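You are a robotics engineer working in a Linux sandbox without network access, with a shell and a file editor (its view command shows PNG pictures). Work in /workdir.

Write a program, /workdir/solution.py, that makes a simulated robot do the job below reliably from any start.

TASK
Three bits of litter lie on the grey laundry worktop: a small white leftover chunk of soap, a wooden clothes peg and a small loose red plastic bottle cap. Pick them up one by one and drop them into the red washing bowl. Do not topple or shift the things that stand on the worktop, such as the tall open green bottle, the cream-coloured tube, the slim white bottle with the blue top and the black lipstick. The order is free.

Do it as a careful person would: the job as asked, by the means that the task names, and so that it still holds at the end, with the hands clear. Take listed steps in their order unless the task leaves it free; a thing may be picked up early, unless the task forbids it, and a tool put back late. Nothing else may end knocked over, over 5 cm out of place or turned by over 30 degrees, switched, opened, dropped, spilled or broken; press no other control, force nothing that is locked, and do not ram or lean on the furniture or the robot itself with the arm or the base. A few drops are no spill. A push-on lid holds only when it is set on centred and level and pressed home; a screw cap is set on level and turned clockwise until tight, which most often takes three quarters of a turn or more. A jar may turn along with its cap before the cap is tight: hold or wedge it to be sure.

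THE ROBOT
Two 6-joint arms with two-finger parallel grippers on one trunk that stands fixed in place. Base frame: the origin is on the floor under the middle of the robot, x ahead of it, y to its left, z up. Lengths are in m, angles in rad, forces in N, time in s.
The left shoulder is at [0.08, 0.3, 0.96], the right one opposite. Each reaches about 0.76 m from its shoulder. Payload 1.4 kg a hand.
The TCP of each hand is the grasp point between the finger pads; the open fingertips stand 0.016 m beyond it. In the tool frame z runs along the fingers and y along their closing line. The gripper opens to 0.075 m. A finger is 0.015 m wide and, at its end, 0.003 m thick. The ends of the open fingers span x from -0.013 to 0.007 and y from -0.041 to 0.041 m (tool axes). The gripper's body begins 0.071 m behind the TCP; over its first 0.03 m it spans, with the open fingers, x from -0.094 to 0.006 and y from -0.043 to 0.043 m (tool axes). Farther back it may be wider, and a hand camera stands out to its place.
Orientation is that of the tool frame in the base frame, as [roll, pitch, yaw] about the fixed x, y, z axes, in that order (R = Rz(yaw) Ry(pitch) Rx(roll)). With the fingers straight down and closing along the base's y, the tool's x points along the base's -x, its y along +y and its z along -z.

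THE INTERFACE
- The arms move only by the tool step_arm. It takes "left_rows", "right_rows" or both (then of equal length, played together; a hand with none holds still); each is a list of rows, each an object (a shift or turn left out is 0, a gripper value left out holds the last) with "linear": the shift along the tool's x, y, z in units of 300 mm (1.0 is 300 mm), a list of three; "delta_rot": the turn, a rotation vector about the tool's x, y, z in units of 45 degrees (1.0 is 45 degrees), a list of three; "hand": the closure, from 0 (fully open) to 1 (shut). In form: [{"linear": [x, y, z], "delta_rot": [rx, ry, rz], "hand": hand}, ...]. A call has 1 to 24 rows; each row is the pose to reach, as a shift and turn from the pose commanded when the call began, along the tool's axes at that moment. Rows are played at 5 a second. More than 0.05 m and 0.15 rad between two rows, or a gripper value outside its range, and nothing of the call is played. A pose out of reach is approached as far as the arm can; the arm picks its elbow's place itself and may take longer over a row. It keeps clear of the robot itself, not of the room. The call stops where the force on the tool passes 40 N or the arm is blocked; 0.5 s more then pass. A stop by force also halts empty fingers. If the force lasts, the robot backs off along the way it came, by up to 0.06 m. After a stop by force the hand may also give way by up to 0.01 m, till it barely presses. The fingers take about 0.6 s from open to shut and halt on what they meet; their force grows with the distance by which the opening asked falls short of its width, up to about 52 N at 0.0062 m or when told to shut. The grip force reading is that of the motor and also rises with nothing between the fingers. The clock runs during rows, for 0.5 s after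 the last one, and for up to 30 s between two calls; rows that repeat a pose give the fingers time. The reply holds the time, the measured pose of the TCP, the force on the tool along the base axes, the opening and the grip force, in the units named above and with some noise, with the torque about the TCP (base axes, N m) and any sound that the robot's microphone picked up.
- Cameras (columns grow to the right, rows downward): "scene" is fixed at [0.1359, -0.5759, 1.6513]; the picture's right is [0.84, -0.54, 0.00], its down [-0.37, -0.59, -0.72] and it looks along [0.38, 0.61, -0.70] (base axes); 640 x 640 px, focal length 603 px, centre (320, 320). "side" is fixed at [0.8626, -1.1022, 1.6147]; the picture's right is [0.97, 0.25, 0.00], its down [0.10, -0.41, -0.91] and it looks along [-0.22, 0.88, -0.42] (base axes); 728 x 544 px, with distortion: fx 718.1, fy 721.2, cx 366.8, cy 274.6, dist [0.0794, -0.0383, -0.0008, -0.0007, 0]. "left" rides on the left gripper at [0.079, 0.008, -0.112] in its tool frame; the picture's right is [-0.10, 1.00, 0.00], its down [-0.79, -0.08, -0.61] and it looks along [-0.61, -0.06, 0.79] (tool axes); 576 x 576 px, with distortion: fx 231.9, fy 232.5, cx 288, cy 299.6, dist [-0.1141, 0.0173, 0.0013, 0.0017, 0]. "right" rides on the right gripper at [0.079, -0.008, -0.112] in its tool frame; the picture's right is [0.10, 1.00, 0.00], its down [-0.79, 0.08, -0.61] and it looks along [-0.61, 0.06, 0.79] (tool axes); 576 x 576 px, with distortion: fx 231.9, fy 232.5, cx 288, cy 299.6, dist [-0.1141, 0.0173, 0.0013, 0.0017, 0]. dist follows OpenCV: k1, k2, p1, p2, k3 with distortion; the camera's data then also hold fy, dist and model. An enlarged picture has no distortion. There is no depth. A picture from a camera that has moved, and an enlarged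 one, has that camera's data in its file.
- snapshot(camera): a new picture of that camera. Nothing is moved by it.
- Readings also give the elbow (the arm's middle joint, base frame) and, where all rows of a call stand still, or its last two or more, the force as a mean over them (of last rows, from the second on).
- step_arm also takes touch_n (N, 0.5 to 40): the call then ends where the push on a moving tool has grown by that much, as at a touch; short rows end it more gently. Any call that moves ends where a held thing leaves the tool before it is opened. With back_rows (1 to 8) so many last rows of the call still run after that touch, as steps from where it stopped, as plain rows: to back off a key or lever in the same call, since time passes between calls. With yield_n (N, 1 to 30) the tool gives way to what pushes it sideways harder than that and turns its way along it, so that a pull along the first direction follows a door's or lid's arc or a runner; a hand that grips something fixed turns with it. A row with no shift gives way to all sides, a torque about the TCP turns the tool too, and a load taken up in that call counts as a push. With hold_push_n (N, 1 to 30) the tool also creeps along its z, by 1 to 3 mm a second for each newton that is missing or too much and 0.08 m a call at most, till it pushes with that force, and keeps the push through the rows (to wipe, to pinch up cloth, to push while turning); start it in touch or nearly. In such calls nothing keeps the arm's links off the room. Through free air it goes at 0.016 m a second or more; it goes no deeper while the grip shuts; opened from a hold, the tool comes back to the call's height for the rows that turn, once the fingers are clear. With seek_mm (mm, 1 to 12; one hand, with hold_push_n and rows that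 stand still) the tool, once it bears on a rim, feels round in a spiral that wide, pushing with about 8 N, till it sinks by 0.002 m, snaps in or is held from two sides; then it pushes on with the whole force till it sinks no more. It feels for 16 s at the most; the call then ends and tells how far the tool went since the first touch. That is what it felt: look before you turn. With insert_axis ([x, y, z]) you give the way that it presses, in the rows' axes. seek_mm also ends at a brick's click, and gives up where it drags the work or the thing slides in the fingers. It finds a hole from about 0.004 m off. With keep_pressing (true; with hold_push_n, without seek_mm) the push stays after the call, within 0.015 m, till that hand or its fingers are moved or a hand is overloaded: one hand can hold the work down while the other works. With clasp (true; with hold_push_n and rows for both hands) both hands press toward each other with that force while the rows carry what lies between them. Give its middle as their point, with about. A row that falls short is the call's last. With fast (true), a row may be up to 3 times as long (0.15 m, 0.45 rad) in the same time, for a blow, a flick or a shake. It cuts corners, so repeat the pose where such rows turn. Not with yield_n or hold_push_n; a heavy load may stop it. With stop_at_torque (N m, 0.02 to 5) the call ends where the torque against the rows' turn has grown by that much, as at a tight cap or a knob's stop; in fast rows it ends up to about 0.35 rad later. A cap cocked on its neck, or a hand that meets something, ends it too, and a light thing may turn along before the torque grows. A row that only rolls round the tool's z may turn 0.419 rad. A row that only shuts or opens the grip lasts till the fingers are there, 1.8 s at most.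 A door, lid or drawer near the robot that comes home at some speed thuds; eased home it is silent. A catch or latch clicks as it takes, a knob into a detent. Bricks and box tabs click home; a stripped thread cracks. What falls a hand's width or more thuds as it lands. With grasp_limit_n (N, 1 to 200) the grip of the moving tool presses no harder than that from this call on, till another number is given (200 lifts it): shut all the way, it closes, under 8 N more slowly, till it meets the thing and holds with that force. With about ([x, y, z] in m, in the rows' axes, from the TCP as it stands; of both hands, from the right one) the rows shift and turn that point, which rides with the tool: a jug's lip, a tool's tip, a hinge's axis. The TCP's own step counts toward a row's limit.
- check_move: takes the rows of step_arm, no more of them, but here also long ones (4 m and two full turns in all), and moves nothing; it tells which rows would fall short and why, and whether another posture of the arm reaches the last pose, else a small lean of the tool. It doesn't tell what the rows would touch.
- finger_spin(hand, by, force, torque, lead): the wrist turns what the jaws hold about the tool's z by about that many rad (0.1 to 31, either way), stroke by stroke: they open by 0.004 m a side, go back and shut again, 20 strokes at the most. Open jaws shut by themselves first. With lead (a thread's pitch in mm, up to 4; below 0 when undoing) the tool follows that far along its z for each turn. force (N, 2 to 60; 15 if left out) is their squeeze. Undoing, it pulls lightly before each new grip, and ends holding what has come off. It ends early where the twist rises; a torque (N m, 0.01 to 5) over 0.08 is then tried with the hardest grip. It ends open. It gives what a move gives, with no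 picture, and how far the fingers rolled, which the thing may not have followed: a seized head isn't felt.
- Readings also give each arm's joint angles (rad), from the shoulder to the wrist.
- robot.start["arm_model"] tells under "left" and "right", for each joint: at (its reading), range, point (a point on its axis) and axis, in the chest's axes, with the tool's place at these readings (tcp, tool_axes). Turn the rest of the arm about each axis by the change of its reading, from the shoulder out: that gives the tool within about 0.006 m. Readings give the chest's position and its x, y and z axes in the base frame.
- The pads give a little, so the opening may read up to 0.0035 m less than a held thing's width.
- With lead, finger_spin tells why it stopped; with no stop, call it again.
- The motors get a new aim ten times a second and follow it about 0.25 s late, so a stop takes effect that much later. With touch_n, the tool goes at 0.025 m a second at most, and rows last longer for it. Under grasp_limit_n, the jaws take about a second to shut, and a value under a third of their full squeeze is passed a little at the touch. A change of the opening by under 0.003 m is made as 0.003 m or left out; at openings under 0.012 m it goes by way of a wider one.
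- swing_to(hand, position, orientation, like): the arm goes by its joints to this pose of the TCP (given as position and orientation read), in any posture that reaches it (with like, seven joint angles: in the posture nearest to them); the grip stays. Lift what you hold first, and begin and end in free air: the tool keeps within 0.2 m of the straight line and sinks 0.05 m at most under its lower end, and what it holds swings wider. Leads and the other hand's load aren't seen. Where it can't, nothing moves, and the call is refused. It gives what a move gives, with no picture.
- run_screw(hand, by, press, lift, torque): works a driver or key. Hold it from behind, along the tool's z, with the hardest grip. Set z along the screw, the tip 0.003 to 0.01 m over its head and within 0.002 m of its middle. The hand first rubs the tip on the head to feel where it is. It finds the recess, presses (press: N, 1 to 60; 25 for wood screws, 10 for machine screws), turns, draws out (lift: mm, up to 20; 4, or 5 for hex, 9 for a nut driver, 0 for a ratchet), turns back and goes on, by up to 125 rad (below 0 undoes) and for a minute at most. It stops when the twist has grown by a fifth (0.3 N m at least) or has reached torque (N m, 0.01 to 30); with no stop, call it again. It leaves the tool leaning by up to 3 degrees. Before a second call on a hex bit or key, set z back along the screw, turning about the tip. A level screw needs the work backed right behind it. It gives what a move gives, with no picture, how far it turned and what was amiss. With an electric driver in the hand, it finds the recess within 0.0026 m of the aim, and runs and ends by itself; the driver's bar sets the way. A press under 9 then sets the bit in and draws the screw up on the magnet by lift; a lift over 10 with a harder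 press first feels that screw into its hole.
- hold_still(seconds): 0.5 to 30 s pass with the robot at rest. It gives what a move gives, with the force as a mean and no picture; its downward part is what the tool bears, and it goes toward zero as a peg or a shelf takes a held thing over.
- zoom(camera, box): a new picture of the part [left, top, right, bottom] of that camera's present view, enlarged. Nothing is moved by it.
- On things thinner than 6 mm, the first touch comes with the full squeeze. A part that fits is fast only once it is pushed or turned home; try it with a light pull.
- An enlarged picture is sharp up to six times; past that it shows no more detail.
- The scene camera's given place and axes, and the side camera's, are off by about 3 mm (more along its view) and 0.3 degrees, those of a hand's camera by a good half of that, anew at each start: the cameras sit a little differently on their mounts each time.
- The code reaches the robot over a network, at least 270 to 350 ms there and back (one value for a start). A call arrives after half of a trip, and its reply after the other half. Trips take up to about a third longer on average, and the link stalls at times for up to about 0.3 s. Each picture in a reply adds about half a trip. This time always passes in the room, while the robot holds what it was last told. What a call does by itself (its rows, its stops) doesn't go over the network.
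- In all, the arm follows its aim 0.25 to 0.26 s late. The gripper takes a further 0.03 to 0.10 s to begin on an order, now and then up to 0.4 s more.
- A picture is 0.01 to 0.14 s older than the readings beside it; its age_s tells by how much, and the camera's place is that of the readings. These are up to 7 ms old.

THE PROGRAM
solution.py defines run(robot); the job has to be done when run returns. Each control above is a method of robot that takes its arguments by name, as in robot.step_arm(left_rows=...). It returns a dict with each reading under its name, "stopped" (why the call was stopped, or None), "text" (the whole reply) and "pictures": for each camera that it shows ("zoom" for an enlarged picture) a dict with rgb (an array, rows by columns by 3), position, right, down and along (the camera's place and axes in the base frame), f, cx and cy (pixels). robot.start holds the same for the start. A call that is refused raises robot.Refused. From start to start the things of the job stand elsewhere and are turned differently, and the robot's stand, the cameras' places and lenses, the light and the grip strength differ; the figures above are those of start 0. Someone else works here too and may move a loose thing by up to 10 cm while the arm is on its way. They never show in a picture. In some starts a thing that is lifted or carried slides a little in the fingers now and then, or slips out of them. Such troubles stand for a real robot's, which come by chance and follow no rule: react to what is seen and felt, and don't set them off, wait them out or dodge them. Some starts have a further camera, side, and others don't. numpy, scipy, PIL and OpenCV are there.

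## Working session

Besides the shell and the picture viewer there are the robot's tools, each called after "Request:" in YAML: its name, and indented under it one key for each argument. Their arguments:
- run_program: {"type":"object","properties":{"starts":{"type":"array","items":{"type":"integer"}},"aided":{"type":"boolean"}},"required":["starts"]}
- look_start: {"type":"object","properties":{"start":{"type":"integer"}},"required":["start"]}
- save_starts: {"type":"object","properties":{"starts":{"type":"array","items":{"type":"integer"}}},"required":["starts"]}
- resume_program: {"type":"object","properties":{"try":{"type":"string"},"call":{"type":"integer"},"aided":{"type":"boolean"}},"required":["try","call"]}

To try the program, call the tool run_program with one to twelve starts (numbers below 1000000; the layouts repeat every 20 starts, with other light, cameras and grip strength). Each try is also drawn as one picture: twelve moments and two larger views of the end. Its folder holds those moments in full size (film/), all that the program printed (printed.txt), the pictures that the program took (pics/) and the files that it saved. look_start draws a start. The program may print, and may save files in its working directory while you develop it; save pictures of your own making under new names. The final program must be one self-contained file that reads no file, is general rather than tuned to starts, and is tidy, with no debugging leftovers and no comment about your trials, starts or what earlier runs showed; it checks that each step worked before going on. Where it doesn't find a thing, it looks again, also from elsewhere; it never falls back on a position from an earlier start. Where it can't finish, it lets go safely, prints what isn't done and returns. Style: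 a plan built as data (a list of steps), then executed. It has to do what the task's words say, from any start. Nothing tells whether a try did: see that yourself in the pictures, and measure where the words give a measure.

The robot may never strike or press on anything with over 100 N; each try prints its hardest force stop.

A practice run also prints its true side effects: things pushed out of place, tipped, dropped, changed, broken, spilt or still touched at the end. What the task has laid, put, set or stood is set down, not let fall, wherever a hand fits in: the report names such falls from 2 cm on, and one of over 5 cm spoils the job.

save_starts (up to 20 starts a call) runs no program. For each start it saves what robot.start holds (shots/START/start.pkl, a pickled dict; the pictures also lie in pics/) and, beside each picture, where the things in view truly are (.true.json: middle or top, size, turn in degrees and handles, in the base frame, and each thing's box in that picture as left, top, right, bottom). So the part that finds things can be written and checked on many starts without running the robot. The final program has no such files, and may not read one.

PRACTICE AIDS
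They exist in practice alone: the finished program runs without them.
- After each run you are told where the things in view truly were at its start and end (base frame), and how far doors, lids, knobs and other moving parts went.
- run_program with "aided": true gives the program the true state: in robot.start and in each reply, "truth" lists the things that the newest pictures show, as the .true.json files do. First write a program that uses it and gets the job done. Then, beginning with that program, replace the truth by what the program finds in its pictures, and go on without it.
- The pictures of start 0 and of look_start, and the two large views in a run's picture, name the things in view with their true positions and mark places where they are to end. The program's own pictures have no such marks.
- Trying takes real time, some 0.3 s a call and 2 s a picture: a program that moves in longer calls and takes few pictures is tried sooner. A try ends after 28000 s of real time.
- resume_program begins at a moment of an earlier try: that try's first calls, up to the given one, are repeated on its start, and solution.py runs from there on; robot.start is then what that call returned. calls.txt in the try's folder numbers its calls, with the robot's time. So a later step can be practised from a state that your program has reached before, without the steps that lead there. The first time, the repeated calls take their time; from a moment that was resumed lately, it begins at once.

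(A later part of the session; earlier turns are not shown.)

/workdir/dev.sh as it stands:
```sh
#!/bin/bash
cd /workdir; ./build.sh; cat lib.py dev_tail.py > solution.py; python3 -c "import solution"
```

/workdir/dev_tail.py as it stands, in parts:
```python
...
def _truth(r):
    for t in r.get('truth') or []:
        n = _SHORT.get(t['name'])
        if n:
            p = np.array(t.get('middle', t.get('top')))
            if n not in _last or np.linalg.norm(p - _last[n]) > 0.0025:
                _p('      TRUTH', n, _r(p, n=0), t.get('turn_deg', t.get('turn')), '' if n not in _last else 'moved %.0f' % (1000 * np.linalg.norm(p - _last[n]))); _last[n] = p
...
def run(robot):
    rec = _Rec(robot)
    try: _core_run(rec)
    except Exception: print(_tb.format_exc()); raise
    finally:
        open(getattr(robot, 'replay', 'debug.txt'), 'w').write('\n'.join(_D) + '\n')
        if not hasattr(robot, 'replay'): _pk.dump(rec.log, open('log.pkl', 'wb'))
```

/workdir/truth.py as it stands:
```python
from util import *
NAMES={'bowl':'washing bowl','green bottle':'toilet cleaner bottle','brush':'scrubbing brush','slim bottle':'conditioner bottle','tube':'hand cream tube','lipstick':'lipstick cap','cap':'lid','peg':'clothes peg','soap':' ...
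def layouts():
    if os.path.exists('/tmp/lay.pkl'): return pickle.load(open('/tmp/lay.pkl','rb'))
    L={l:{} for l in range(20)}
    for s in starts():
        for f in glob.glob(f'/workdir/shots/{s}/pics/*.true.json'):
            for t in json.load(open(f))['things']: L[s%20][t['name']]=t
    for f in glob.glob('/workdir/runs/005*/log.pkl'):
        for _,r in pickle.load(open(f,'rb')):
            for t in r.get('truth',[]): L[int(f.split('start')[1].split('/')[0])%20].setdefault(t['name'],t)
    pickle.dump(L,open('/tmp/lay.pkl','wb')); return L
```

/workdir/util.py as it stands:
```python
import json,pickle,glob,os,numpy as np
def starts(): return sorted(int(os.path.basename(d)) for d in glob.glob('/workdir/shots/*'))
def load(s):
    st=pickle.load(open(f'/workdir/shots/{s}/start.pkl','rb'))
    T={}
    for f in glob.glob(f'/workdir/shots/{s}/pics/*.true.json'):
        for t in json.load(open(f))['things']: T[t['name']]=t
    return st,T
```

Request:
run_program:
  starts: [1,2,3,4,6,8]
  aided: true

```text
start 1: the program crashed; ended at 0 s after 0 calls; force stops 0; side effects: none; picture: runs/007_start1/film.png
truly, at the start (base frame, m): bar of soap middle [0.578, -0.185, 0.918], turned -110.0 degrees; washing bowl middle [0.78, 0.068, 0.95], turned -180.0 degrees; clothes peg middle [0.552, -0.07, 0.915], turned 69.0 degrees; lid middle [0.62, 0.208, 0.924], turned 180.0 degrees; hand cream tube middle [0.786, -0.215, 0.997], turned 33.0 degrees; conditioner bottle middle [0.655, -0.166, 0.981], turned 5.0 degrees; lipstick middle [0.64, 0.368, 0.935], turned 180.0 degrees; tumble dryer program dial middle [0.574, 0.178, 0.776], turned to -0.0 degrees (shut 0.0, open 315.0); lipstick cap middle [0.64, 0.368, 0.96], turned 180.0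 degrees; tumble dryer water tank middle [0.656, 0.361, 0.768], slid to 0.0 (shut 0.0, open 0.2); tumble dryer start button middle [0.582, -0.082, 0.76], slid to -0.0 (shut 0.0, open 0.002); washing machine start button middle [0.582, 0.524, 0.76], slid to -0.0 (shut 0.0, open 0.002); conditioner flip lid middle [0.655, -0.166, 1.057], turned to -0.0 degrees (shut 0.0, open 150.0); tumble dryer power button middle [0.582, 0.023, 0.76], slid to -0.0 (shut 0.0, open 0.002); scrubbing brush middle [0.608, 0.603, 0.952], turned -90.0 degrees; washing machine power button middle [0.582, 0.629, 0.76], slid to -0.0 (shut 0.0, open 0.002)
truly, at the end (base frame, m): bar of soap middle [0.578, -0.185, 0.918], turned -110.0 degrees; washing bowl middle [0.78, 0.068, 0.95], turned -180.0 degrees; clothes peg middle [0.552, -0.07, 0.915], turned 69.0 degrees; lid middle [0.62, 0.208, 0.924], turned 180.0 degrees; hand cream tube middle [0.786, -0.215, 0.997], turned 33.0 degrees; conditioner bottle middle [0.655, -0.166, 0.981], turned 5.0 degrees; lipstick middle [0.64, 0.368, 0.935], turned 180.0 degrees; tumble dryer program dial middle [0.574, 0.178, 0.776], turned to -0.0 degrees (shut 0.0, open 315.0); lipstick cap middle [0.64, 0.368, 0.96], turned 180.0 degrees; tumble dryer water tank middle [0.656, 0.361, 0.768], slid to 0.0 (shut 0.0, open 0.2); tumble dryer start button middle [0.582, -0.082, 0.76], slid to -0.0 (shut 0.0, open 0.002); washing machine start button middle [0.582, 0.524, 0.76], slid to -0.0 (shut 0.0, open 0.002); conditioner flip lid middle [0.655, -0.166, 1.057], turned to -0.0 degrees (shut 0.0, open 150.0); tumble dryer power button middle [0.582, 0.023, 0.76], slid to -0.0 (shut 0.0, open 0.002); scrubbing brush middle [0.608, 0.603, 0.952], turned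 -90.0 degrees; washing machine power button middle [0.582, 0.629, 0.76], slid to -0.0 (shut 0.0, open 0.002)
truly, parts that move: tumble dryer program dial turns from 0 (shut) to 315 (open) degrees: -0 at the start, -0 to -0 on the way, -0 at the end; tumble dryer water tank slides from 0 (shut) to 200 (open) mm: 0 at the start, 0 to 0 on the way, 0 at the end; tumble dryer start button slides from 0 (shut) to 2 (open) mm: -0 at the start, -0 to -0 on the way, -0 at the end; washing machine start button slides from 0 (shut) to 2 (open) mm: -0 at the start, -0 to -0 on the way, -0 at the end; conditioner flip lid turns from 0 (shut) to 150 (open) degrees: -0 at the start, -0 to -0 on the way, -0 at the end; tumble dryer power button slides from 0 (shut) to 2 (open) mm: -0 at the start, -0 to -0 on the way, -0 at the end; washing machine power button slides from 0 (shut) to 2 (open) mm: -0 at the start, -0 to -0 on the way, -0 at the end
Traceback (most recent call last):
  File "solution.py", line 1142, in run
    rec = _Rec(robot)
  File "solution.py", line 1102, in __init__
    s.r = robot; s.start = robot.start; s.Refused = robot.Refused; s.log = [('start', {}, _strip(robot.start))]; _truth(robot.start)
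                                                                                                                 ~~~~~~^^^^^^^^^^^^^
  File "solution.py", line 1099, in _truth
    _p('      TRUTH', n, _r(p, n=0), t.get('turn_deg', t.get('turn')), '' if n not in _last else 'moved %.0f' % (1000 * np.linalg.norm(p - _last[n]))); _last[n] = p
                         ~~^^^^^^^^
  File "solution.py", line 1113, in _r
    def _r(v, k=1000, n=1): return np.round(np.asarray(v) * k, n).tolist()
                                            ~~~~~~~~~~~~~~^~~
TypeError: unsupported operand type(s) for *: 'NoneType' and 'int'

start 2: the program crashed; ended at 0 s after 0 calls; force stops 0; side effects: none; picture: runs/007_start2/film.png
truly, at the start (base frame, m): bar of soap middle [0.486, -0.1, 0.918], turned -92.0 degrees; washing bowl middle [0.73, 0.119, 0.95], turned -180.0 degrees; clothes peg middle [0.525, 0.196, 0.915], turned 149.0 degrees; lid middle [0.57, 0.259, 0.924], turned 180.0 degrees; hand cream tube middle [0.683, -0.261, 0.997], turned -66.0 degrees; conditioner bottle middle [0.817, -0.2, 0.981], turned -16.0 degrees; lipstick middle [0.59, 0.419, 0.935], turned 180.0 degrees; lipstick cap middle [0.59, 0.419, 0.96], turned 180.0 degrees; tumble dryer program dial middle [0.524, 0.128, 0.776], turned to -0.0 degrees (shut 0.0, open 315.0); tumble dryer water tank middle [0.606, 0.311, 0.768], slid to 0.0 (shut 0.0, open 0.2); tumble dryer start button middle [0.532, -0.132, 0.76], slid to -0.0 (shut 0.0, open 0.002); washing machine start button middle [0.532, 0.474, 0.76], slid to -0.0 (shut 0.0, open 0.002); scrubbing brush middle [0.558, 0.553, 0.952], turned -90.0 degrees; tumble dryer power button middle [0.532, -0.027, 0.76], slid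 to -0.0 (shut 0.0, open 0.002); washing machine power button middle [0.532, 0.579, 0.76], slid to -0.0 (shut 0.0, open 0.002); toilet cleaner bottle middle [0.745, 0.316, 1.041], turned -155.0 degrees
truly, at the end (base frame, m): bar of soap middle [0.486, -0.1, 0.918], turned -92.0 degrees; washing bowl middle [0.73, 0.119, 0.95], turned -180.0 degrees; clothes peg middle [0.525, 0.196, 0.915], turned 149.0 degrees; lid middle [0.57, 0.259, 0.924], turned 180.0 degrees; hand cream tube middle [0.683, -0.261, 0.997], turned -66.0 degrees; conditioner bottle middle [0.817, -0.2, 0.981], turned -16.0 degrees; lipstick middle [0.59, 0.419, 0.935], turned 180.0 degrees; lipstick cap middle [0.59, 0.419, 0.96], turned 180.0 degrees; tumble dryer program dial middle [0.524, 0.128, 0.776], turned to -0.0 degrees (shut 0.0, open 315.0); tumble dryer water tank middle [0.606, 0.311, 0.768], slid to 0.0 (shut 0.0, open 0.2); tumble dryer start button middle [0.532, -0.132, 0.76], slid to -0.0 (shut 0.0, open 0.002); washing machine start button middle [0.532, 0.474, 0.76], slid to -0.0 (shut 0.0, open 0.002); scrubbing brush middle [0.558, 0.553, 0.952], turned -90.0 degrees; tumble dryer power button middle [0.532, -0.027, 0.76], slid to -0.0 (shut 0.0, open 0.002); washing machine power button middle [0.532, 0.579, 0.76], slid to -0.0 (shut 0.0, open 0.002); toilet cleaner bottle middle [0.745, 0.316, 1.041], turned -155.0 degrees
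truly, parts that move: tumble dryer program dial turns from 0 (shut) to 315 (open) degrees: -0 at the start, -0 to -0 on the way, -0 at the end; tumble dryer water tank slides from 0 (shut) to 200 (open) mm: 0 at the start, 0 to 0 on the way, 0 at the end; tumble dryer start button slides from 0 (shut) to 2 (open) mm: -0 at the start, -0 to -0 on the way, -0 at the end; washing machine start button slides from 0 (shut) to 2 (open) mm: -0 at the start, -0 to -0 on the way, -0 at the end; tumble dryer power button slides from 0 (shut) to 2 (open) mm: -0 at the start, -0 to -0 on the way, -0 at the end; washing machine power button slides from 0 (shut) to 2 (open) mm: -0 at the start, -0 to -0 on the way, -0 at the end
Traceback (most recent call last):
  File "solution.py", line 1142, in run
    rec = _Rec(robot)
  File "solution.py", line 1102, in __init__
    s.r = robot; s.start = robot.start; s.Refused = robot.Refused; s.log = [('start', {}, _strip(robot.start))]; _truth(robot.start)
                                                                                                                 ~~~~~~^^^^^^^^^^^^^
  File "solution.py", line 1099, in _truth
    _p('      TRUTH', n, _r(p, n=0), t.get('turn_deg', t.get('turn')), '' if n not in _last else 'moved %.0f' % (1000 * np.linalg.norm(p - _last[n]))); _last[n] = p
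                         ~~^^^^^^^^
  File "solution.py", line 1113, in _r
    def _r(v, k=1000, n=1): return np.round(np.asarray(v) * k, n).tolist()
                                            ~~~~~~~~~~~~~~^~~
TypeError: unsupported operand type(s) for *: 'NoneType' and 'int'

start 3: the program crashed; ended at 0 s after 0 calls; force stops 0; side effects: none; picture: runs/007_start3/film.png
truly, at the start (base frame, m): bar of soap middle [0.609, -0.158, 0.918], turned -1.0 degrees; washing bowl middle [0.73, 0.014, 0.95], turned -180.0 degrees; clothes peg middle [0.531, -0.066, 0.915], turned -139.0 degrees; lid middle [0.57, 0.154, 0.924], turned 180.0 degrees; hand cream tube middle [0.524, -0.356, 0.997], turned -98.0 degrees; conditioner bottle middle [0.726, -0.243, 0.981], turned -89.0 degrees; lipstick middle [0.59, 0.314, 0.935], turned 180.0 degrees; washing machine start button middle [0.532, 0.374, 0.76], slid to -0.0 (shut 0.0, open 0.002); lipstick cap middle [0.59, 0.314, 0.96], turned 180.0 degrees; scrubbing brush middle [0.558, 0.453, 0.952], turned -90.0 degrees; tumble dryer water tank middle [0.606, 0.211, 0.768], slid to 0.0 (shut 0.0, open 0.2); washing machine power button middle [0.532, 0.479, 0.76], slid to -0.0 (shut 0.0, open 0.002); tumble dryer start button middle [0.532, -0.232, 0.76], slid to -0.0 (shut 0.0, open 0.002); tumble dryer power button middle [0.532, -0.127, 0.76], slid to -0.0 (shut 0.0, open 0.002); tumble dryer program dial middle [0.524, 0.028, 0.776], turned to -0.0 degrees (shut 0.0, open 315.0); washing machine program dial middle [0.524, 0.634, 0.776], turned to -0.0 degrees (shut 0.0, open 315.0)
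truly, at the end (base frame, m): bar of soap middle [0.609, -0.158, 0.918], turned -1.0 degrees; washing bowl middle [0.73, 0.014, 0.95], turned -180.0 degrees; clothes peg middle [0.531, -0.066, 0.915], turned -139.0 degrees; lid middle [0.57, 0.154, 0.924], turned 180.0 degrees; hand cream tube middle [0.524, -0.356, 0.997], turned -98.0 degrees; conditioner bottle middle [0.726, -0.243, 0.981], turned -89.0 degrees; lipstick middle [0.59, 0.314, 0.935], turned 180.0 degrees; washing machine start button middle [0.532, 0.374, 0.76], slid to -0.0 (shut 0.0, open 0.002); lipstick cap middle [0.59, 0.314, 0.96], turned 180.0 degrees; scrubbing brush middle [0.558, 0.453, 0.952], turned -90.0 degrees; tumble dryer water tank middle [0.606, 0.211, 0.768], slid to 0.0 (shut 0.0, open 0.2); washing machine power button middle [0.532, 0.479, 0.76], slid to -0.0 (shut 0.0, open 0.002); tumble dryer start button middle [0.532, -0.232, 0.76], slid to -0.0 (shut 0.0, open 0.002); tumble dryer power button middle [0.532, -0.127, 0.76], slid to -0.0 (shut 0.0, open 0.002); tumble dryer program dial middle [0.524, 0.028, 0.776], turned to -0.0 degrees (shut 0.0, open 315.0); washing machine program dial middle [0.524, 0.634, 0.776], turned to -0.0 degrees (shut 0.0, open 315.0)
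truly, parts that move: washing machine start button slides from 0 (shut) to 2 (open) mm: -0 at the start, -0 to -0 on the way, -0 at the end; tumble dryer water tank slides from 0 (shut) to 200 (open) mm: 0 at the start, 0 to 0 on the way, 0 at the end; washing machine power button slides from 0 (shut) to 2 (open) mm: -0 at the start, -0 to -0 on the way, -0 at the end; tumble dryer start button slides from 0 (shut) to 2 (open) mm: -0 at the start, -0 to -0 on the way, -0 at the end; tumble dryer power button slides from 0 (shut) to 2 (open) mm: -0 at the start, -0 to -0 on the way, -0 at the end; tumble dryer program dial turns from 0 (shut) to 315 (open) degrees: -0 at the start, -0 to -0 on the way, -0 at the end; washing machine program dial turns from 0 (shut) to 315 (open) degrees: -0 at the start, -0 to -0 on the way, -0 at the end
Traceback (most recent call last):
  File "solution.py", line 1142, in run
    rec = _Rec(robot)
  File "solution.py", line 1102, in __init__
    s.r = robot; s.start = robot.start; s.Refused = robot.Refused; s.log = [('start', {}, _strip(robot.start))]; _truth(robot.start)
                                                                                                                 ~~~~~~^^^^^^^^^^^^^
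  File "solution.py", line 1099, in _truth
    _p('      TRUTH', n, _r(p, n=0), t.get('turn_deg', t.get('turn')), '' if n not in _last else 'moved %.0f' % (1000 * np.linalg.norm(p - _last[n]))); _last[n] = p
                         ~~^^^^^^^^
  File "solution.py", line 1113, in _r
    def _r(v, k=1000, n=1): return np.round(np.asarray(v) * k, n).tolist()
                                            ~~~~~~~~~~~~~~^~~
TypeError: unsupported operand type(s) for *: 'NoneType' and 'int'

start 4: the program crashed; ended at 0 s after 0 calls; force stops 0; side effects: none; picture: runs/007_start4/film.png
truly, at the start (base frame, m): bar of soap middle [0.533, -0.197, 0.918], turned -102.0 degrees; washing bowl middle [0.73, 0.09, 0.95], turned -180.0 degrees; clothes peg middle [0.533, 0.113, 0.915], turned -64.0 degrees; lid middle [0.57, 0.23, 0.924], turned 180.0 degrees; hand cream tube middle [0.604, -0.256, 0.997], turned -97.0 degrees; conditioner bottle middle [0.612, -0.182, 0.981], turned -145.0 degrees; lipstick middle [0.59, 0.39, 0.935], turned 180.0 degrees; tumble dryer program dial middle [0.524, 0.178, 0.776], turned to -0.0 degrees (shut 0.0, open 315.0); lipstick cap middle [0.59, 0.39, 0.96], turned 180.0 degrees; tumble dryer water tank middle [0.606, 0.361, 0.768], slid to 0.0 (shut 0.0, open 0.2); tumble dryer start button middle [0.532, -0.082, 0.76], slid to -0.0 (shut 0.0, open 0.002); washing machine start button middle [0.532, 0.524, 0.76], slid to -0.0 (shut 0.0, open 0.002); conditioner flip lid middle [0.612, -0.182, 1.057], turned to -0.0 degrees (shut 0.0, open 150.0); tumble dryer power button middle [0.532, 0.023, 0.76], slid to -0.0 (shut 0.0, open 0.002); scrubbing brush middle [0.558, 0.603, 0.952], turned -90.0 degrees; washing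 machine power button middle [0.532, 0.629, 0.76], slid to -0.0 (shut 0.0, open 0.002)
truly, at the end (base frame, m): bar of soap middle [0.533, -0.197, 0.918], turned -102.0 degrees; washing bowl middle [0.73, 0.09, 0.95], turned -180.0 degrees; clothes peg middle [0.533, 0.113, 0.915], turned -64.0 degrees; lid middle [0.57, 0.23, 0.924], turned 180.0 degrees; hand cream tube middle [0.604, -0.256, 0.997], turned -97.0 degrees; conditioner bottle middle [0.612, -0.182, 0.981], turned -145.0 degrees; lipstick middle [0.59, 0.39, 0.935], turned 180.0 degrees; tumble dryer program dial middle [0.524, 0.178, 0.776], turned to -0.0 degrees (shut 0.0, open 315.0); lipstick cap middle [0.59, 0.39, 0.96], turned 180.0 degrees; tumble dryer water tank middle [0.606, 0.361, 0.768], slid to 0.0 (shut 0.0, open 0.2); tumble dryer start button middle [0.532, -0.082, 0.76], slid to -0.0 (shut 0.0, open 0.002); washing machine start button middle [0.532, 0.524, 0.76], slid to -0.0 (shut 0.0, open 0.002); conditioner flip lid middle [0.612, -0.182, 1.057], turned to -0.0 degrees (shut 0.0, open 150.0); tumble dryer power button middle [0.532, 0.023, 0.76], slid to -0.0 (shut 0.0, open 0.002); scrubbing brush middle [0.558, 0.603, 0.952], turned -90.0 degrees; washing machine power button middle [0.532, 0.629, 0.76], slid to -0.0 (shut 0.0, open 0.002)
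truly, parts that move: tumble dryer program dial turns from 0 (shut) to 315 (open) degrees: -0 at the start, -0 to -0 on the way, -0 at the end; tumble dryer water tank slides from 0 (shut) to 200 (open) mm: 0 at the start, 0 to 0 on the way, 0 at the end; tumble dryer start button slides from 0 (shut) to 2 (open) mm: -0 at the start, -0 to -0 on the way, -0 at the end; washing machine start button slides from 0 (shut) to 2 (open) mm: -0 at the start, -0 to -0 on the way, -0 at the end; conditioner flip lid turns from 0 (shut) to 150 (open) degrees: -0 at the start, -0 to -0 on the way, -0 at the end; tumble dryer power button slides from 0 (shut) to 2 (open) mm: -0 at the start, -0 to -0 on the way, -0 at the end; washing machine power button slides from 0 (shut) to 2 (open) mm: -0 at the start, -0 to -0 on the way, -0 at the end
Traceback (most recent call last):
  File "solution.py", line 1142, in run
    rec = _Rec(robot)
  File "solution.py", line 1102, in __init__
    s.r = robot; s.start = robot.start; s.Refused = robot.Refused; s.log = [('start', {}, _strip(robot.start))]; _truth(robot.start)
                                                                                                                 ~~~~~~^^^^^^^^^^^^^
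  File "solution.py", line 1099, in _truth
    _p('      TRUTH', n, _r(p, n=0), t.get('turn_deg', t.get('turn')), '' if n not in _last else 'moved %.0f' % (1000 * np.linalg.norm(p - _last[n]))); _last[n] = p
                         ~~^^^^^^^^
  File "solution.py", line 1113, in _r
    def _r(v, k=1000, n=1): return np.round(np.asarray(v) * k, n).tolist()
                                            ~~~~~~~~~~~~~~^~~
TypeError: unsupported operand type(s) for *: 'NoneType' and 'int'

start 6: the program crashed; ended at 0 s after 0 calls; force stops 0; side effects: none; picture: runs/007_start6/film.png
truly, at the start (base frame, m): bar of soap middle [0.592, -0.191, 0.918], turned -148.0 degrees; washing bowl middle [0.73, 0.017, 0.95], turned -180.0 degrees; clothes peg middle [0.508, -0.133, 0.915], turned -7.0 degrees; lid middle [0.57, 0.157, 0.924], turned 180.0 degrees; hand cream tube middle [0.742, -0.326, 0.997], turned 179.0 degrees; conditioner bottle middle [0.764, -0.242, 0.981], turned 59.0 degrees; lipstick middle [0.59, 0.317, 0.935], turned 180.0 degrees; lipstick cap middle [0.59, 0.317, 0.96], turned 180.0 degrees; tumble dryer water tank middle [0.606, 0.311, 0.768], slid to 0.0 (shut 0.0, open 0.2); tumble dryer program dial middle [0.524, 0.128, 0.776], turned to -0.0 degrees (shut 0.0, open 315.0); tumble dryer start button middle [0.532, -0.132, 0.76], slid to -0.0 (shut 0.0, open 0.002); scrubbing brush middle [0.558, 0.553, 0.952], turned -90.0 degrees; tumble dryer power button middle [0.532, -0.027, 0.76], slid to -0.0 (shut 0.0, open 0.002); washing machine power button middle [0.532, 0.579, 0.76], slid to -0.0 (shut 0.0, open 0.002); toilet cleaner bottle middle [0.761, 0.306, 1.041], turned 22.0 degrees; conditioner flip lid middle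 [0.764, -0.242, 1.057], turned to -0.0 degrees (shut 0.0, open 150.0)
truly, at the end (base frame, m): bar of soap middle [0.592, -0.191, 0.918], turned -148.0 degrees; washing bowl middle [0.73, 0.017, 0.95], turned -180.0 degrees; clothes peg middle [0.508, -0.133, 0.915], turned -7.0 degrees; lid middle [0.57, 0.157, 0.924], turned 180.0 degrees; hand cream tube middle [0.742, -0.326, 0.997], turned 179.0 degrees; conditioner bottle middle [0.764, -0.242, 0.981], turned 59.0 degrees; lipstick middle [0.59, 0.317, 0.935], turned 180.0 degrees; lipstick cap middle [0.59, 0.317, 0.96], turned 180.0 degrees; tumble dryer water tank middle [0.606, 0.311, 0.768], slid to 0.0 (shut 0.0, open 0.2); tumble dryer program dial middle [0.524, 0.128, 0.776], turned to -0.0 degrees (shut 0.0, open 315.0); tumble dryer start button middle [0.532, -0.132, 0.76], slid to -0.0 (shut 0.0, open 0.002); scrubbing brush middle [0.558, 0.553, 0.952], turned -90.0 degrees; tumble dryer power button middle [0.532, -0.027, 0.76], slid to -0.0 (shut 0.0, open 0.002); washing machine power button middle [0.532, 0.579, 0.76], slid to -0.0 (shut 0.0, open 0.002); toilet cleaner bottle middle [0.761, 0.306, 1.041], turned 22.0 degrees; conditioner flip lid middle [0.764, -0.242, 1.057], turned to -0.0 degrees (shut 0.0, open 150.0)
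truly, parts that move: tumble dryer water tank slides from 0 (shut) to 200 (open) mm: 0 at the start, 0 to 0 on the way, 0 at the end; tumble dryer program dial turns from 0 (shut) to 315 (open) degrees: -0 at the start, -0 to -0 on the way, -0 at the end; tumble dryer start button slides from 0 (shut) to 2 (open) mm: -0 at the start, -0 to -0 on the way, -0 at the end; tumble dryer power button slides from 0 (shut) to 2 (open) mm: -0 at the start, -0 to -0 on the way, -0 at the end; washing machine power button slides from 0 (shut) to 2 (open) mm: -0 at the start, -0 to -0 on the way, -0 at the end; conditioner flip lid turns from 0 (shut) to 150 (open) degrees: -0 at the start, -0 to -0 on the way, -0 at the end
Traceback (most recent call last):
  File "solution.py", line 1142, in run
    rec = _Rec(robot)
  File "solution.py", line 1102, in __init__
    s.r = robot; s.start = robot.start; s.Refused = robot.Refused; s.log = [('start', {}, _strip(robot.start))]; _truth(robot.start)
                                                                                                                 ~~~~~~^^^^^^^^^^^^^
  File "solution.py", line 1099, in _truth
    _p('      TRUTH', n, _r(p, n=0), t.get('turn_deg', t.get('turn')), '' if n not in _last else 'moved %.0f' % (1000 * np.linalg.norm(p - _last[n]))); _last[n] = p
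                         ~~^^^^^^^^
  File "solution.py", line 1113, in _r
    def _r(v, k=1000, n=1): return np.round(np.asarray(v) * k, n).tolist()
                                            ~~~~~~~~~~~~~~^~~
TypeError: unsupported operand type(s) for *: 'NoneType' and 'int'

start 8: the program crashed; ended at 0 s after 0 calls; force stops 0; side effects: none; picture: runs/007_start8/film.png
truly, at the start (base frame, m): bar of soap middle [0.604, -0.172, 0.918], turned 3.0 degrees; washing bowl middle [0.73, 0.009, 0.95], turned -180.0 degrees; clothes peg middle [0.571, -0.033, 0.915], turned 50.0 degrees; lid middle [0.57, 0.149, 0.924], turned 180.0 degrees; hand cream tube middle [0.593, -0.256, 0.997], turned -157.0 degrees; conditioner bottle middle [0.72, -0.375, 0.981], turned -177.0 degrees; lipstick middle [0.59, 0.309, 0.935], turned 180.0 degrees; tumble dryer start button middle [0.532, -0.232, 0.76], slid to -0.0 (shut 0.0, open 0.002); lipstick cap middle [0.59, 0.309, 0.96], turned 180.0 degrees; scrubbing brush middle [0.558, 0.453, 0.952], turned -90.0 degrees; tumble dryer power button middle [0.532, -0.127, 0.76], slid to -0.0 (shut 0.0, open 0.002); tumble dryer water tank middle [0.606, 0.211, 0.768], slid to 0.0 (shut 0.0, open 0.2); washing machine power button middle [0.532, 0.479, 0.76], slid to -0.0 (shut 0.0, open 0.002); tumble dryer program dial middle [0.524, 0.028, 0.776], turned to -0.0 degrees (shut 0.0, open 315.0); conditioner flip lid middle [0.72, -0.375, 1.057], turned to -0.0 degrees (shut 0.0, open 150.0); washing machine program dial middle [0.524, 0.634, 0.776], turned to -0.0 degrees (shut 0.0, open 315.0)
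truly, at the end (base frame, m): bar of soap middle [0.604, -0.172, 0.918], turned 3.0 degrees; washing bowl middle [0.73, 0.009, 0.95], turned -180.0 degrees; clothes peg middle [0.571, -0.033, 0.915], turned 50.0 degrees; lid middle [0.57, 0.149, 0.924], turned 180.0 degrees; hand cream tube middle [0.593, -0.256, 0.997], turned -157.0 degrees; conditioner bottle middle [0.72, -0.375, 0.981], turned -177.0 degrees; lipstick middle [0.59, 0.309, 0.935], turned 180.0 degrees; tumble dryer start button middle [0.532, -0.232, 0.76], slid to -0.0 (shut 0.0, open 0.002); lipstick cap middle [0.59, 0.309, 0.96], turned 180.0 degrees; scrubbing brush middle [0.558, 0.453, 0.952], turned -90.0 degrees; tumble dryer power button middle [0.532, -0.127, 0.76], slid to -0.0 (shut 0.0, open 0.002); tumble dryer water tank middle [0.606, 0.211, 0.768], slid to 0.0 (shut 0.0, open 0.2); washing machine power button middle [0.532, 0.479, 0.76], slid to -0.0 (shut 0.0, open 0.002); tumble dryer program dial middle [0.524, 0.028, 0.776], turned to -0.0 degrees (shut 0.0, open 315.0); conditioner flip lid middle [0.72, -0.375, 1.057], turned to -0.0 degrees (shut 0.0, open 150.0); washing machine program dial middle [0.524, 0.634, 0.776], turned to -0.0 degrees (shut 0.0, open 315.0)
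truly, parts that move: tumble dryer start button slides from 0 (shut) to 2 (open) mm: -0 at the start, -0 to -0 on the way, -0 at the end; tumble dryer power button slides from 0 (shut) to 2 (open) mm: -0 at the start, -0 to -0 on the way, -0 at the end; tumble dryer water tank slides from 0 (shut) to 200 (open) mm: 0 at the start, 0 to 0 on the way, 0 at the end; washing machine power button slides from 0 (shut) to 2 (open) mm: -0 at the start, -0 to -0 on the way, -0 at the end; tumble dryer program dial turns from 0 (shut) to 315 (open) degrees: -0 at the start, -0 to -0 on the way, -0 at the end; conditioner flip lid turns from 0 (shut) to 150 (open) degrees: -0 at the start, -0 to -0 on the way, -0 at the end; washing machine program dial turns from 0 (shut) to 315 (open) degrees: -0 at the start, -0 to -0 on the way, -0 at the end
Traceback (most recent call last):
  File "solution.py", line 1142, in run
    rec = _Rec(robot)
  File "solution.py", line 1102, in __init__
    s.r = robot; s.start = robot.start; s.Refused = robot.Refused; s.log = [('start', {}, _strip(robot.start))]; _truth(robot.start)
                                                                                                                 ~~~~~~^^^^^^^^^^^^^
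  File "solution.py", line 1099, in _truth
    _p('      TRUTH', n, _r(p, n=0), t.get('turn_deg', t.get('turn')), '' if n not in _last else 'moved %.0f' % (1000 * np.linalg.norm(p - _last[n]))); _last[n] = p
                         ~~^^^^^^^^
  File "solution.py", line 1113, in _r
    def _r(v, k=1000, n=1): return np.round(np.asarray(v) * k, n).tolist()
                                            ~~~~~~~~~~~~~~^~~
TypeError: unsupported operand type(s) for *: 'NoneType' and 'int'
```

```bash
cd /workdir; sed -i "s/t.get('middle', t.get('top'))/t['centre']/; s/t.get('turn_deg', t.get('turn'))/t.get('yaw'), t.get('tilt')/" dev_tail.py; ./dev.sh
cat > smoke.py <<'P'
"""Fake kinematic robot with frozen pictures: only catches crashes."""
import sys,pickle,json,copy,numpy as np
from scipy.spatial.transform import Rotation as Rot
from util import *
import solution as S
class Fake:
    class Refused(Exception): pass
    replay='/tmp/smoke_debug.txt'
    def __init__(s,n):
        s.start,T=load(n); s.start=dict(s.start); s.start['truth']=list(T.values()); s.st=copy.deepcopy({k:v for k,v in s.start.items() if k!='pictures'}); s.n=0
        s.mount={}
        for h in('left','right'):
            p,R=s.pose(h); c=s.start['pictures'][h]; s.mount[h]=(R.T@(np.array(c['position'])-p),R.T@np.column_stack([c[k] for k in('right','down','along')]))
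    def pose(s,h): return np.array(s.st[h+'_position']),Rot.from_euler('xyz',s.st[h+'_orientation']).as_matrix()
    def step_arm(s,**k):
        s.n+=1
        for h in('left','right'):
            if h+'_rows' in k:
                p,R=s.pose(h); rows=k[h+'_rows']; assert 1<=len(rows)<=24; l=np.zeros(3); q=Rot.identity()
                for r in rows:
                    l2=np.array(r.get('linear',[0,0,0]))*.3; q2=Rot.from_rotvec(np.array(r.get('delta_rot',[0,0,0]))*np.pi/4)
                    assert np.linalg.norm(l2-l)<=.05 and (q.inv()*q2).magnitude()<=.15,(np.linalg.norm(l2-l),(q.inv()*q2).magnitude()); l,q=l2,q2
                    if 'hand' in r: s.st[h+'_finger_gap']=.075*(1-r['hand'])
                s.st[h+'_position']=(p+R@l).tolist(); s.st[h+'_orientation']=(Rot.from_matrix(R)*q).as_euler('xyz').tolist()
        return dict(s.st,stopped=None,text='',pictures={})
    def snapshot(s,camera):
        c=dict(s.start['pictures'][camera])
        if camera in s.mount:
            p,R=s.pose(camera); A=R@s.mount[camera][1]; c.update(position=p+R@s.mount[camera][0],right=A[:,0],down=A[:,1],along=A[:,2])
        return dict(pictures={camera:c},stopped=None,text='')
f=Fake(int(sys.argv[1]) if len(sys.argv)>1 else 1)
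if hasattr(S,'ATTEMPTS'): S.ATTEMPTS=1
S.run(f); print('calls',f.n)
P
time python3 smoke.py 1; head -c 1500 /tmp/smoke_debug.txt; python3 - <<'P'
from truth import *
L=layouts()
for l in range(20): print(l,[ (n[:6],np.round(L[l][n]['centre'],2).tolist()) for n in ('washing bowl','water jug','toilet cleaner bottle','laundry liquid can') if n in L[l]])
print([L[l].get('water jug') for l in range(20) if 'water jug' in L[l]][:1])
P
```

```text
Setback with the cap: the cap is not to be seen
Setback with the peg: the peg is not to be seen
Setback with the soap: the soap is not to be seen
Not done: the cap is not known to be in the bowl (the cap is not to be seen).
Not done: the peg is not known to be in the bowl (the peg is not to be seen).
Not done: the soap is not known to be in the bowl (the soap is not to be seen).
calls 46
[0]       TRUTH soap [578.0, -185.0, 918.0] -110.0 0 
[0]       TRUTH bowl [780.0, 68.0, 950.0] -180.0 0 
[0]       TRUTH peg [552.0, -70.0, 915.0] 69.0 0 
[0]       TRUTH cap [620.0, 208.0, 924.0] 180.0 0 
[0]       TRUTH tube [786.0, -215.0, 997.0] 33.0 0 
[0]       TRUTH slim [655.0, -166.0, 981.0] 5.0 0 
[0]       TRUTH lips [640.0, 368.0, 935.0] 180.0 0 
[0]       TRUTH brus [608.0, 603.0, 952.0] -90.0 0 
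[6]    reg True h 540.0 d [1.5, -6.1, -2.0] [-0.2, -0.2, -0.0]
[6]    see2 e0.516 bowl(778,67,0|0.82) gree(849,365,0|0.44) slim(656,-167,0|0.61) tube(787,-218,28|0.60) lips(641,363,0|0.71) cap(621,205,0|0.73) peg(555,-70,69|0.45) soap(580,-185,74|0.70)
[8]    reg False h 295.0 d [0.0, 0.0, 0.0] [0.0, 0.0, 0.0]
[8]    reg False h 295.0 d [0.0, 0.0, 0.0] [0.0, 0.0, 0.0]
[11]    reg False h 294.0 d [0.0, 0.0, 0.0] [0.0, 0.0, 0.0]
[11]    reg False h 294.0 d [0.0, 0.0, 0.0] [0.0, 0.0, 0.0]
[12]    see4 e0.516 bowl(780,66,0|0.56) gree(849,363,0|0.37) slim(656,-168,0|0.41) tube(787,-218,29|0.51) lips(642,363,0|0.42)
[15]    reg False h 245.0 d [0.0, 0.0, 0.0] [0.0, 0.0, 0.0]
[15]    reg False h 245.0 d [0.0, 0.0, 0.0] [0.0, 0.0, 0.0]
[19]    reg False h 245.0 d [0.0, 0.0, 0.0] [0.0, 0.0, 0.0]
[19]    reg False h 245.0 d [0.0, 0.0, 0.0] [0.0, 0.0, 0.0]
[20]    see6 e0.516 bowl(781,65,0|0.45) gree(849,361,0|0.35) slim(656,-168,0|0.33) tube(787,-218,29|0.49) lips(642,363,0|0.38)
[22]    reg False h 288.0 d [0.0, 0.0, 0.0] [0.0, 0.0, 0.0]
[22]    reg False h 288.0 d [0.0, 0.0, 0.0 [('washin', [0.73, 0.06, 0.95]), ('toilet', [0.73, 0.28, 1.04])]
1 [('washin', [0.78, 0.07, 0.95])]
2 [('washin', [0.73, 0.12, 0.95]), ('toilet', [0.74, 0.32, 1.04])]
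3 [('washin', [0.73, 0.01, 0.95])]
4 [('washin', [0.73, 0.09, 0.95])]
5 [('washin', [0.78, 0.06, 0.95]), ('toilet', [0.82, 0.24, 1.04]), ('laundr', [0.98, 0.29, 1.03])]
6 [('washin', [0.73, 0.02, 0.95]), ('toilet', [0.76, 0.31, 1.04])]
7 [('washin', [0.76, -0.02, 0.95])]
8 [('washin', [0.73, 0.01, 0.95])]
9 [('washin', [0.73, -0.07, 0.95]), ('water ', [0.89, -0.23, 0.97]), ('toilet', [0.74, 0.21, 1.04]), ('laundr', [0.93, 0.16, 1.03])]
10 [('washin', [0.73, 0.12, 0.95]), ('toilet', [0.78, 0.32, 1.04])]
11 [('washin', [0.73, 0.02, 0.95]), ('toilet', [0.76, 0.34, 1.04])]
12 [('washin', [0.76, -0.02, 0.95])]
13 [('washin', [0.73, 0.02, 0.95])]
14 [('washin', [0.77, -0.02, 0.95])]
15 [('washin', [0.73, 0.04, 0.95]), ('toilet', [0.78, 0.33, 1.04])]
16 [('washin', [0.73, -0.06, 0.95]), ('toilet', [0.75, 0.21, 1.04])]
17 [('washin', [0.73, 0.01, 0.95]), ('toilet', [0.77, 0.19, 1.04])]
18 [('washin', [0.78, 0.08, 0.95]), ('toilet', [0.83, 0.33, 1.04])]
19 [('washin', [0.81, 0.13, 0.95])]
[{'name': 'water jug', 'centre': [0.888, -0.226, 0.973], 'size': [0.158, 0.112, 0.125], 'yaw': -90.0, 'tilt': 0, 'foot_top_z': [0.91, 1.035], 'handles': [[0.888, -0.296, 0.985]]}]
real	0m44.160s
user	0m47.316s
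sys	0m0.357s
```

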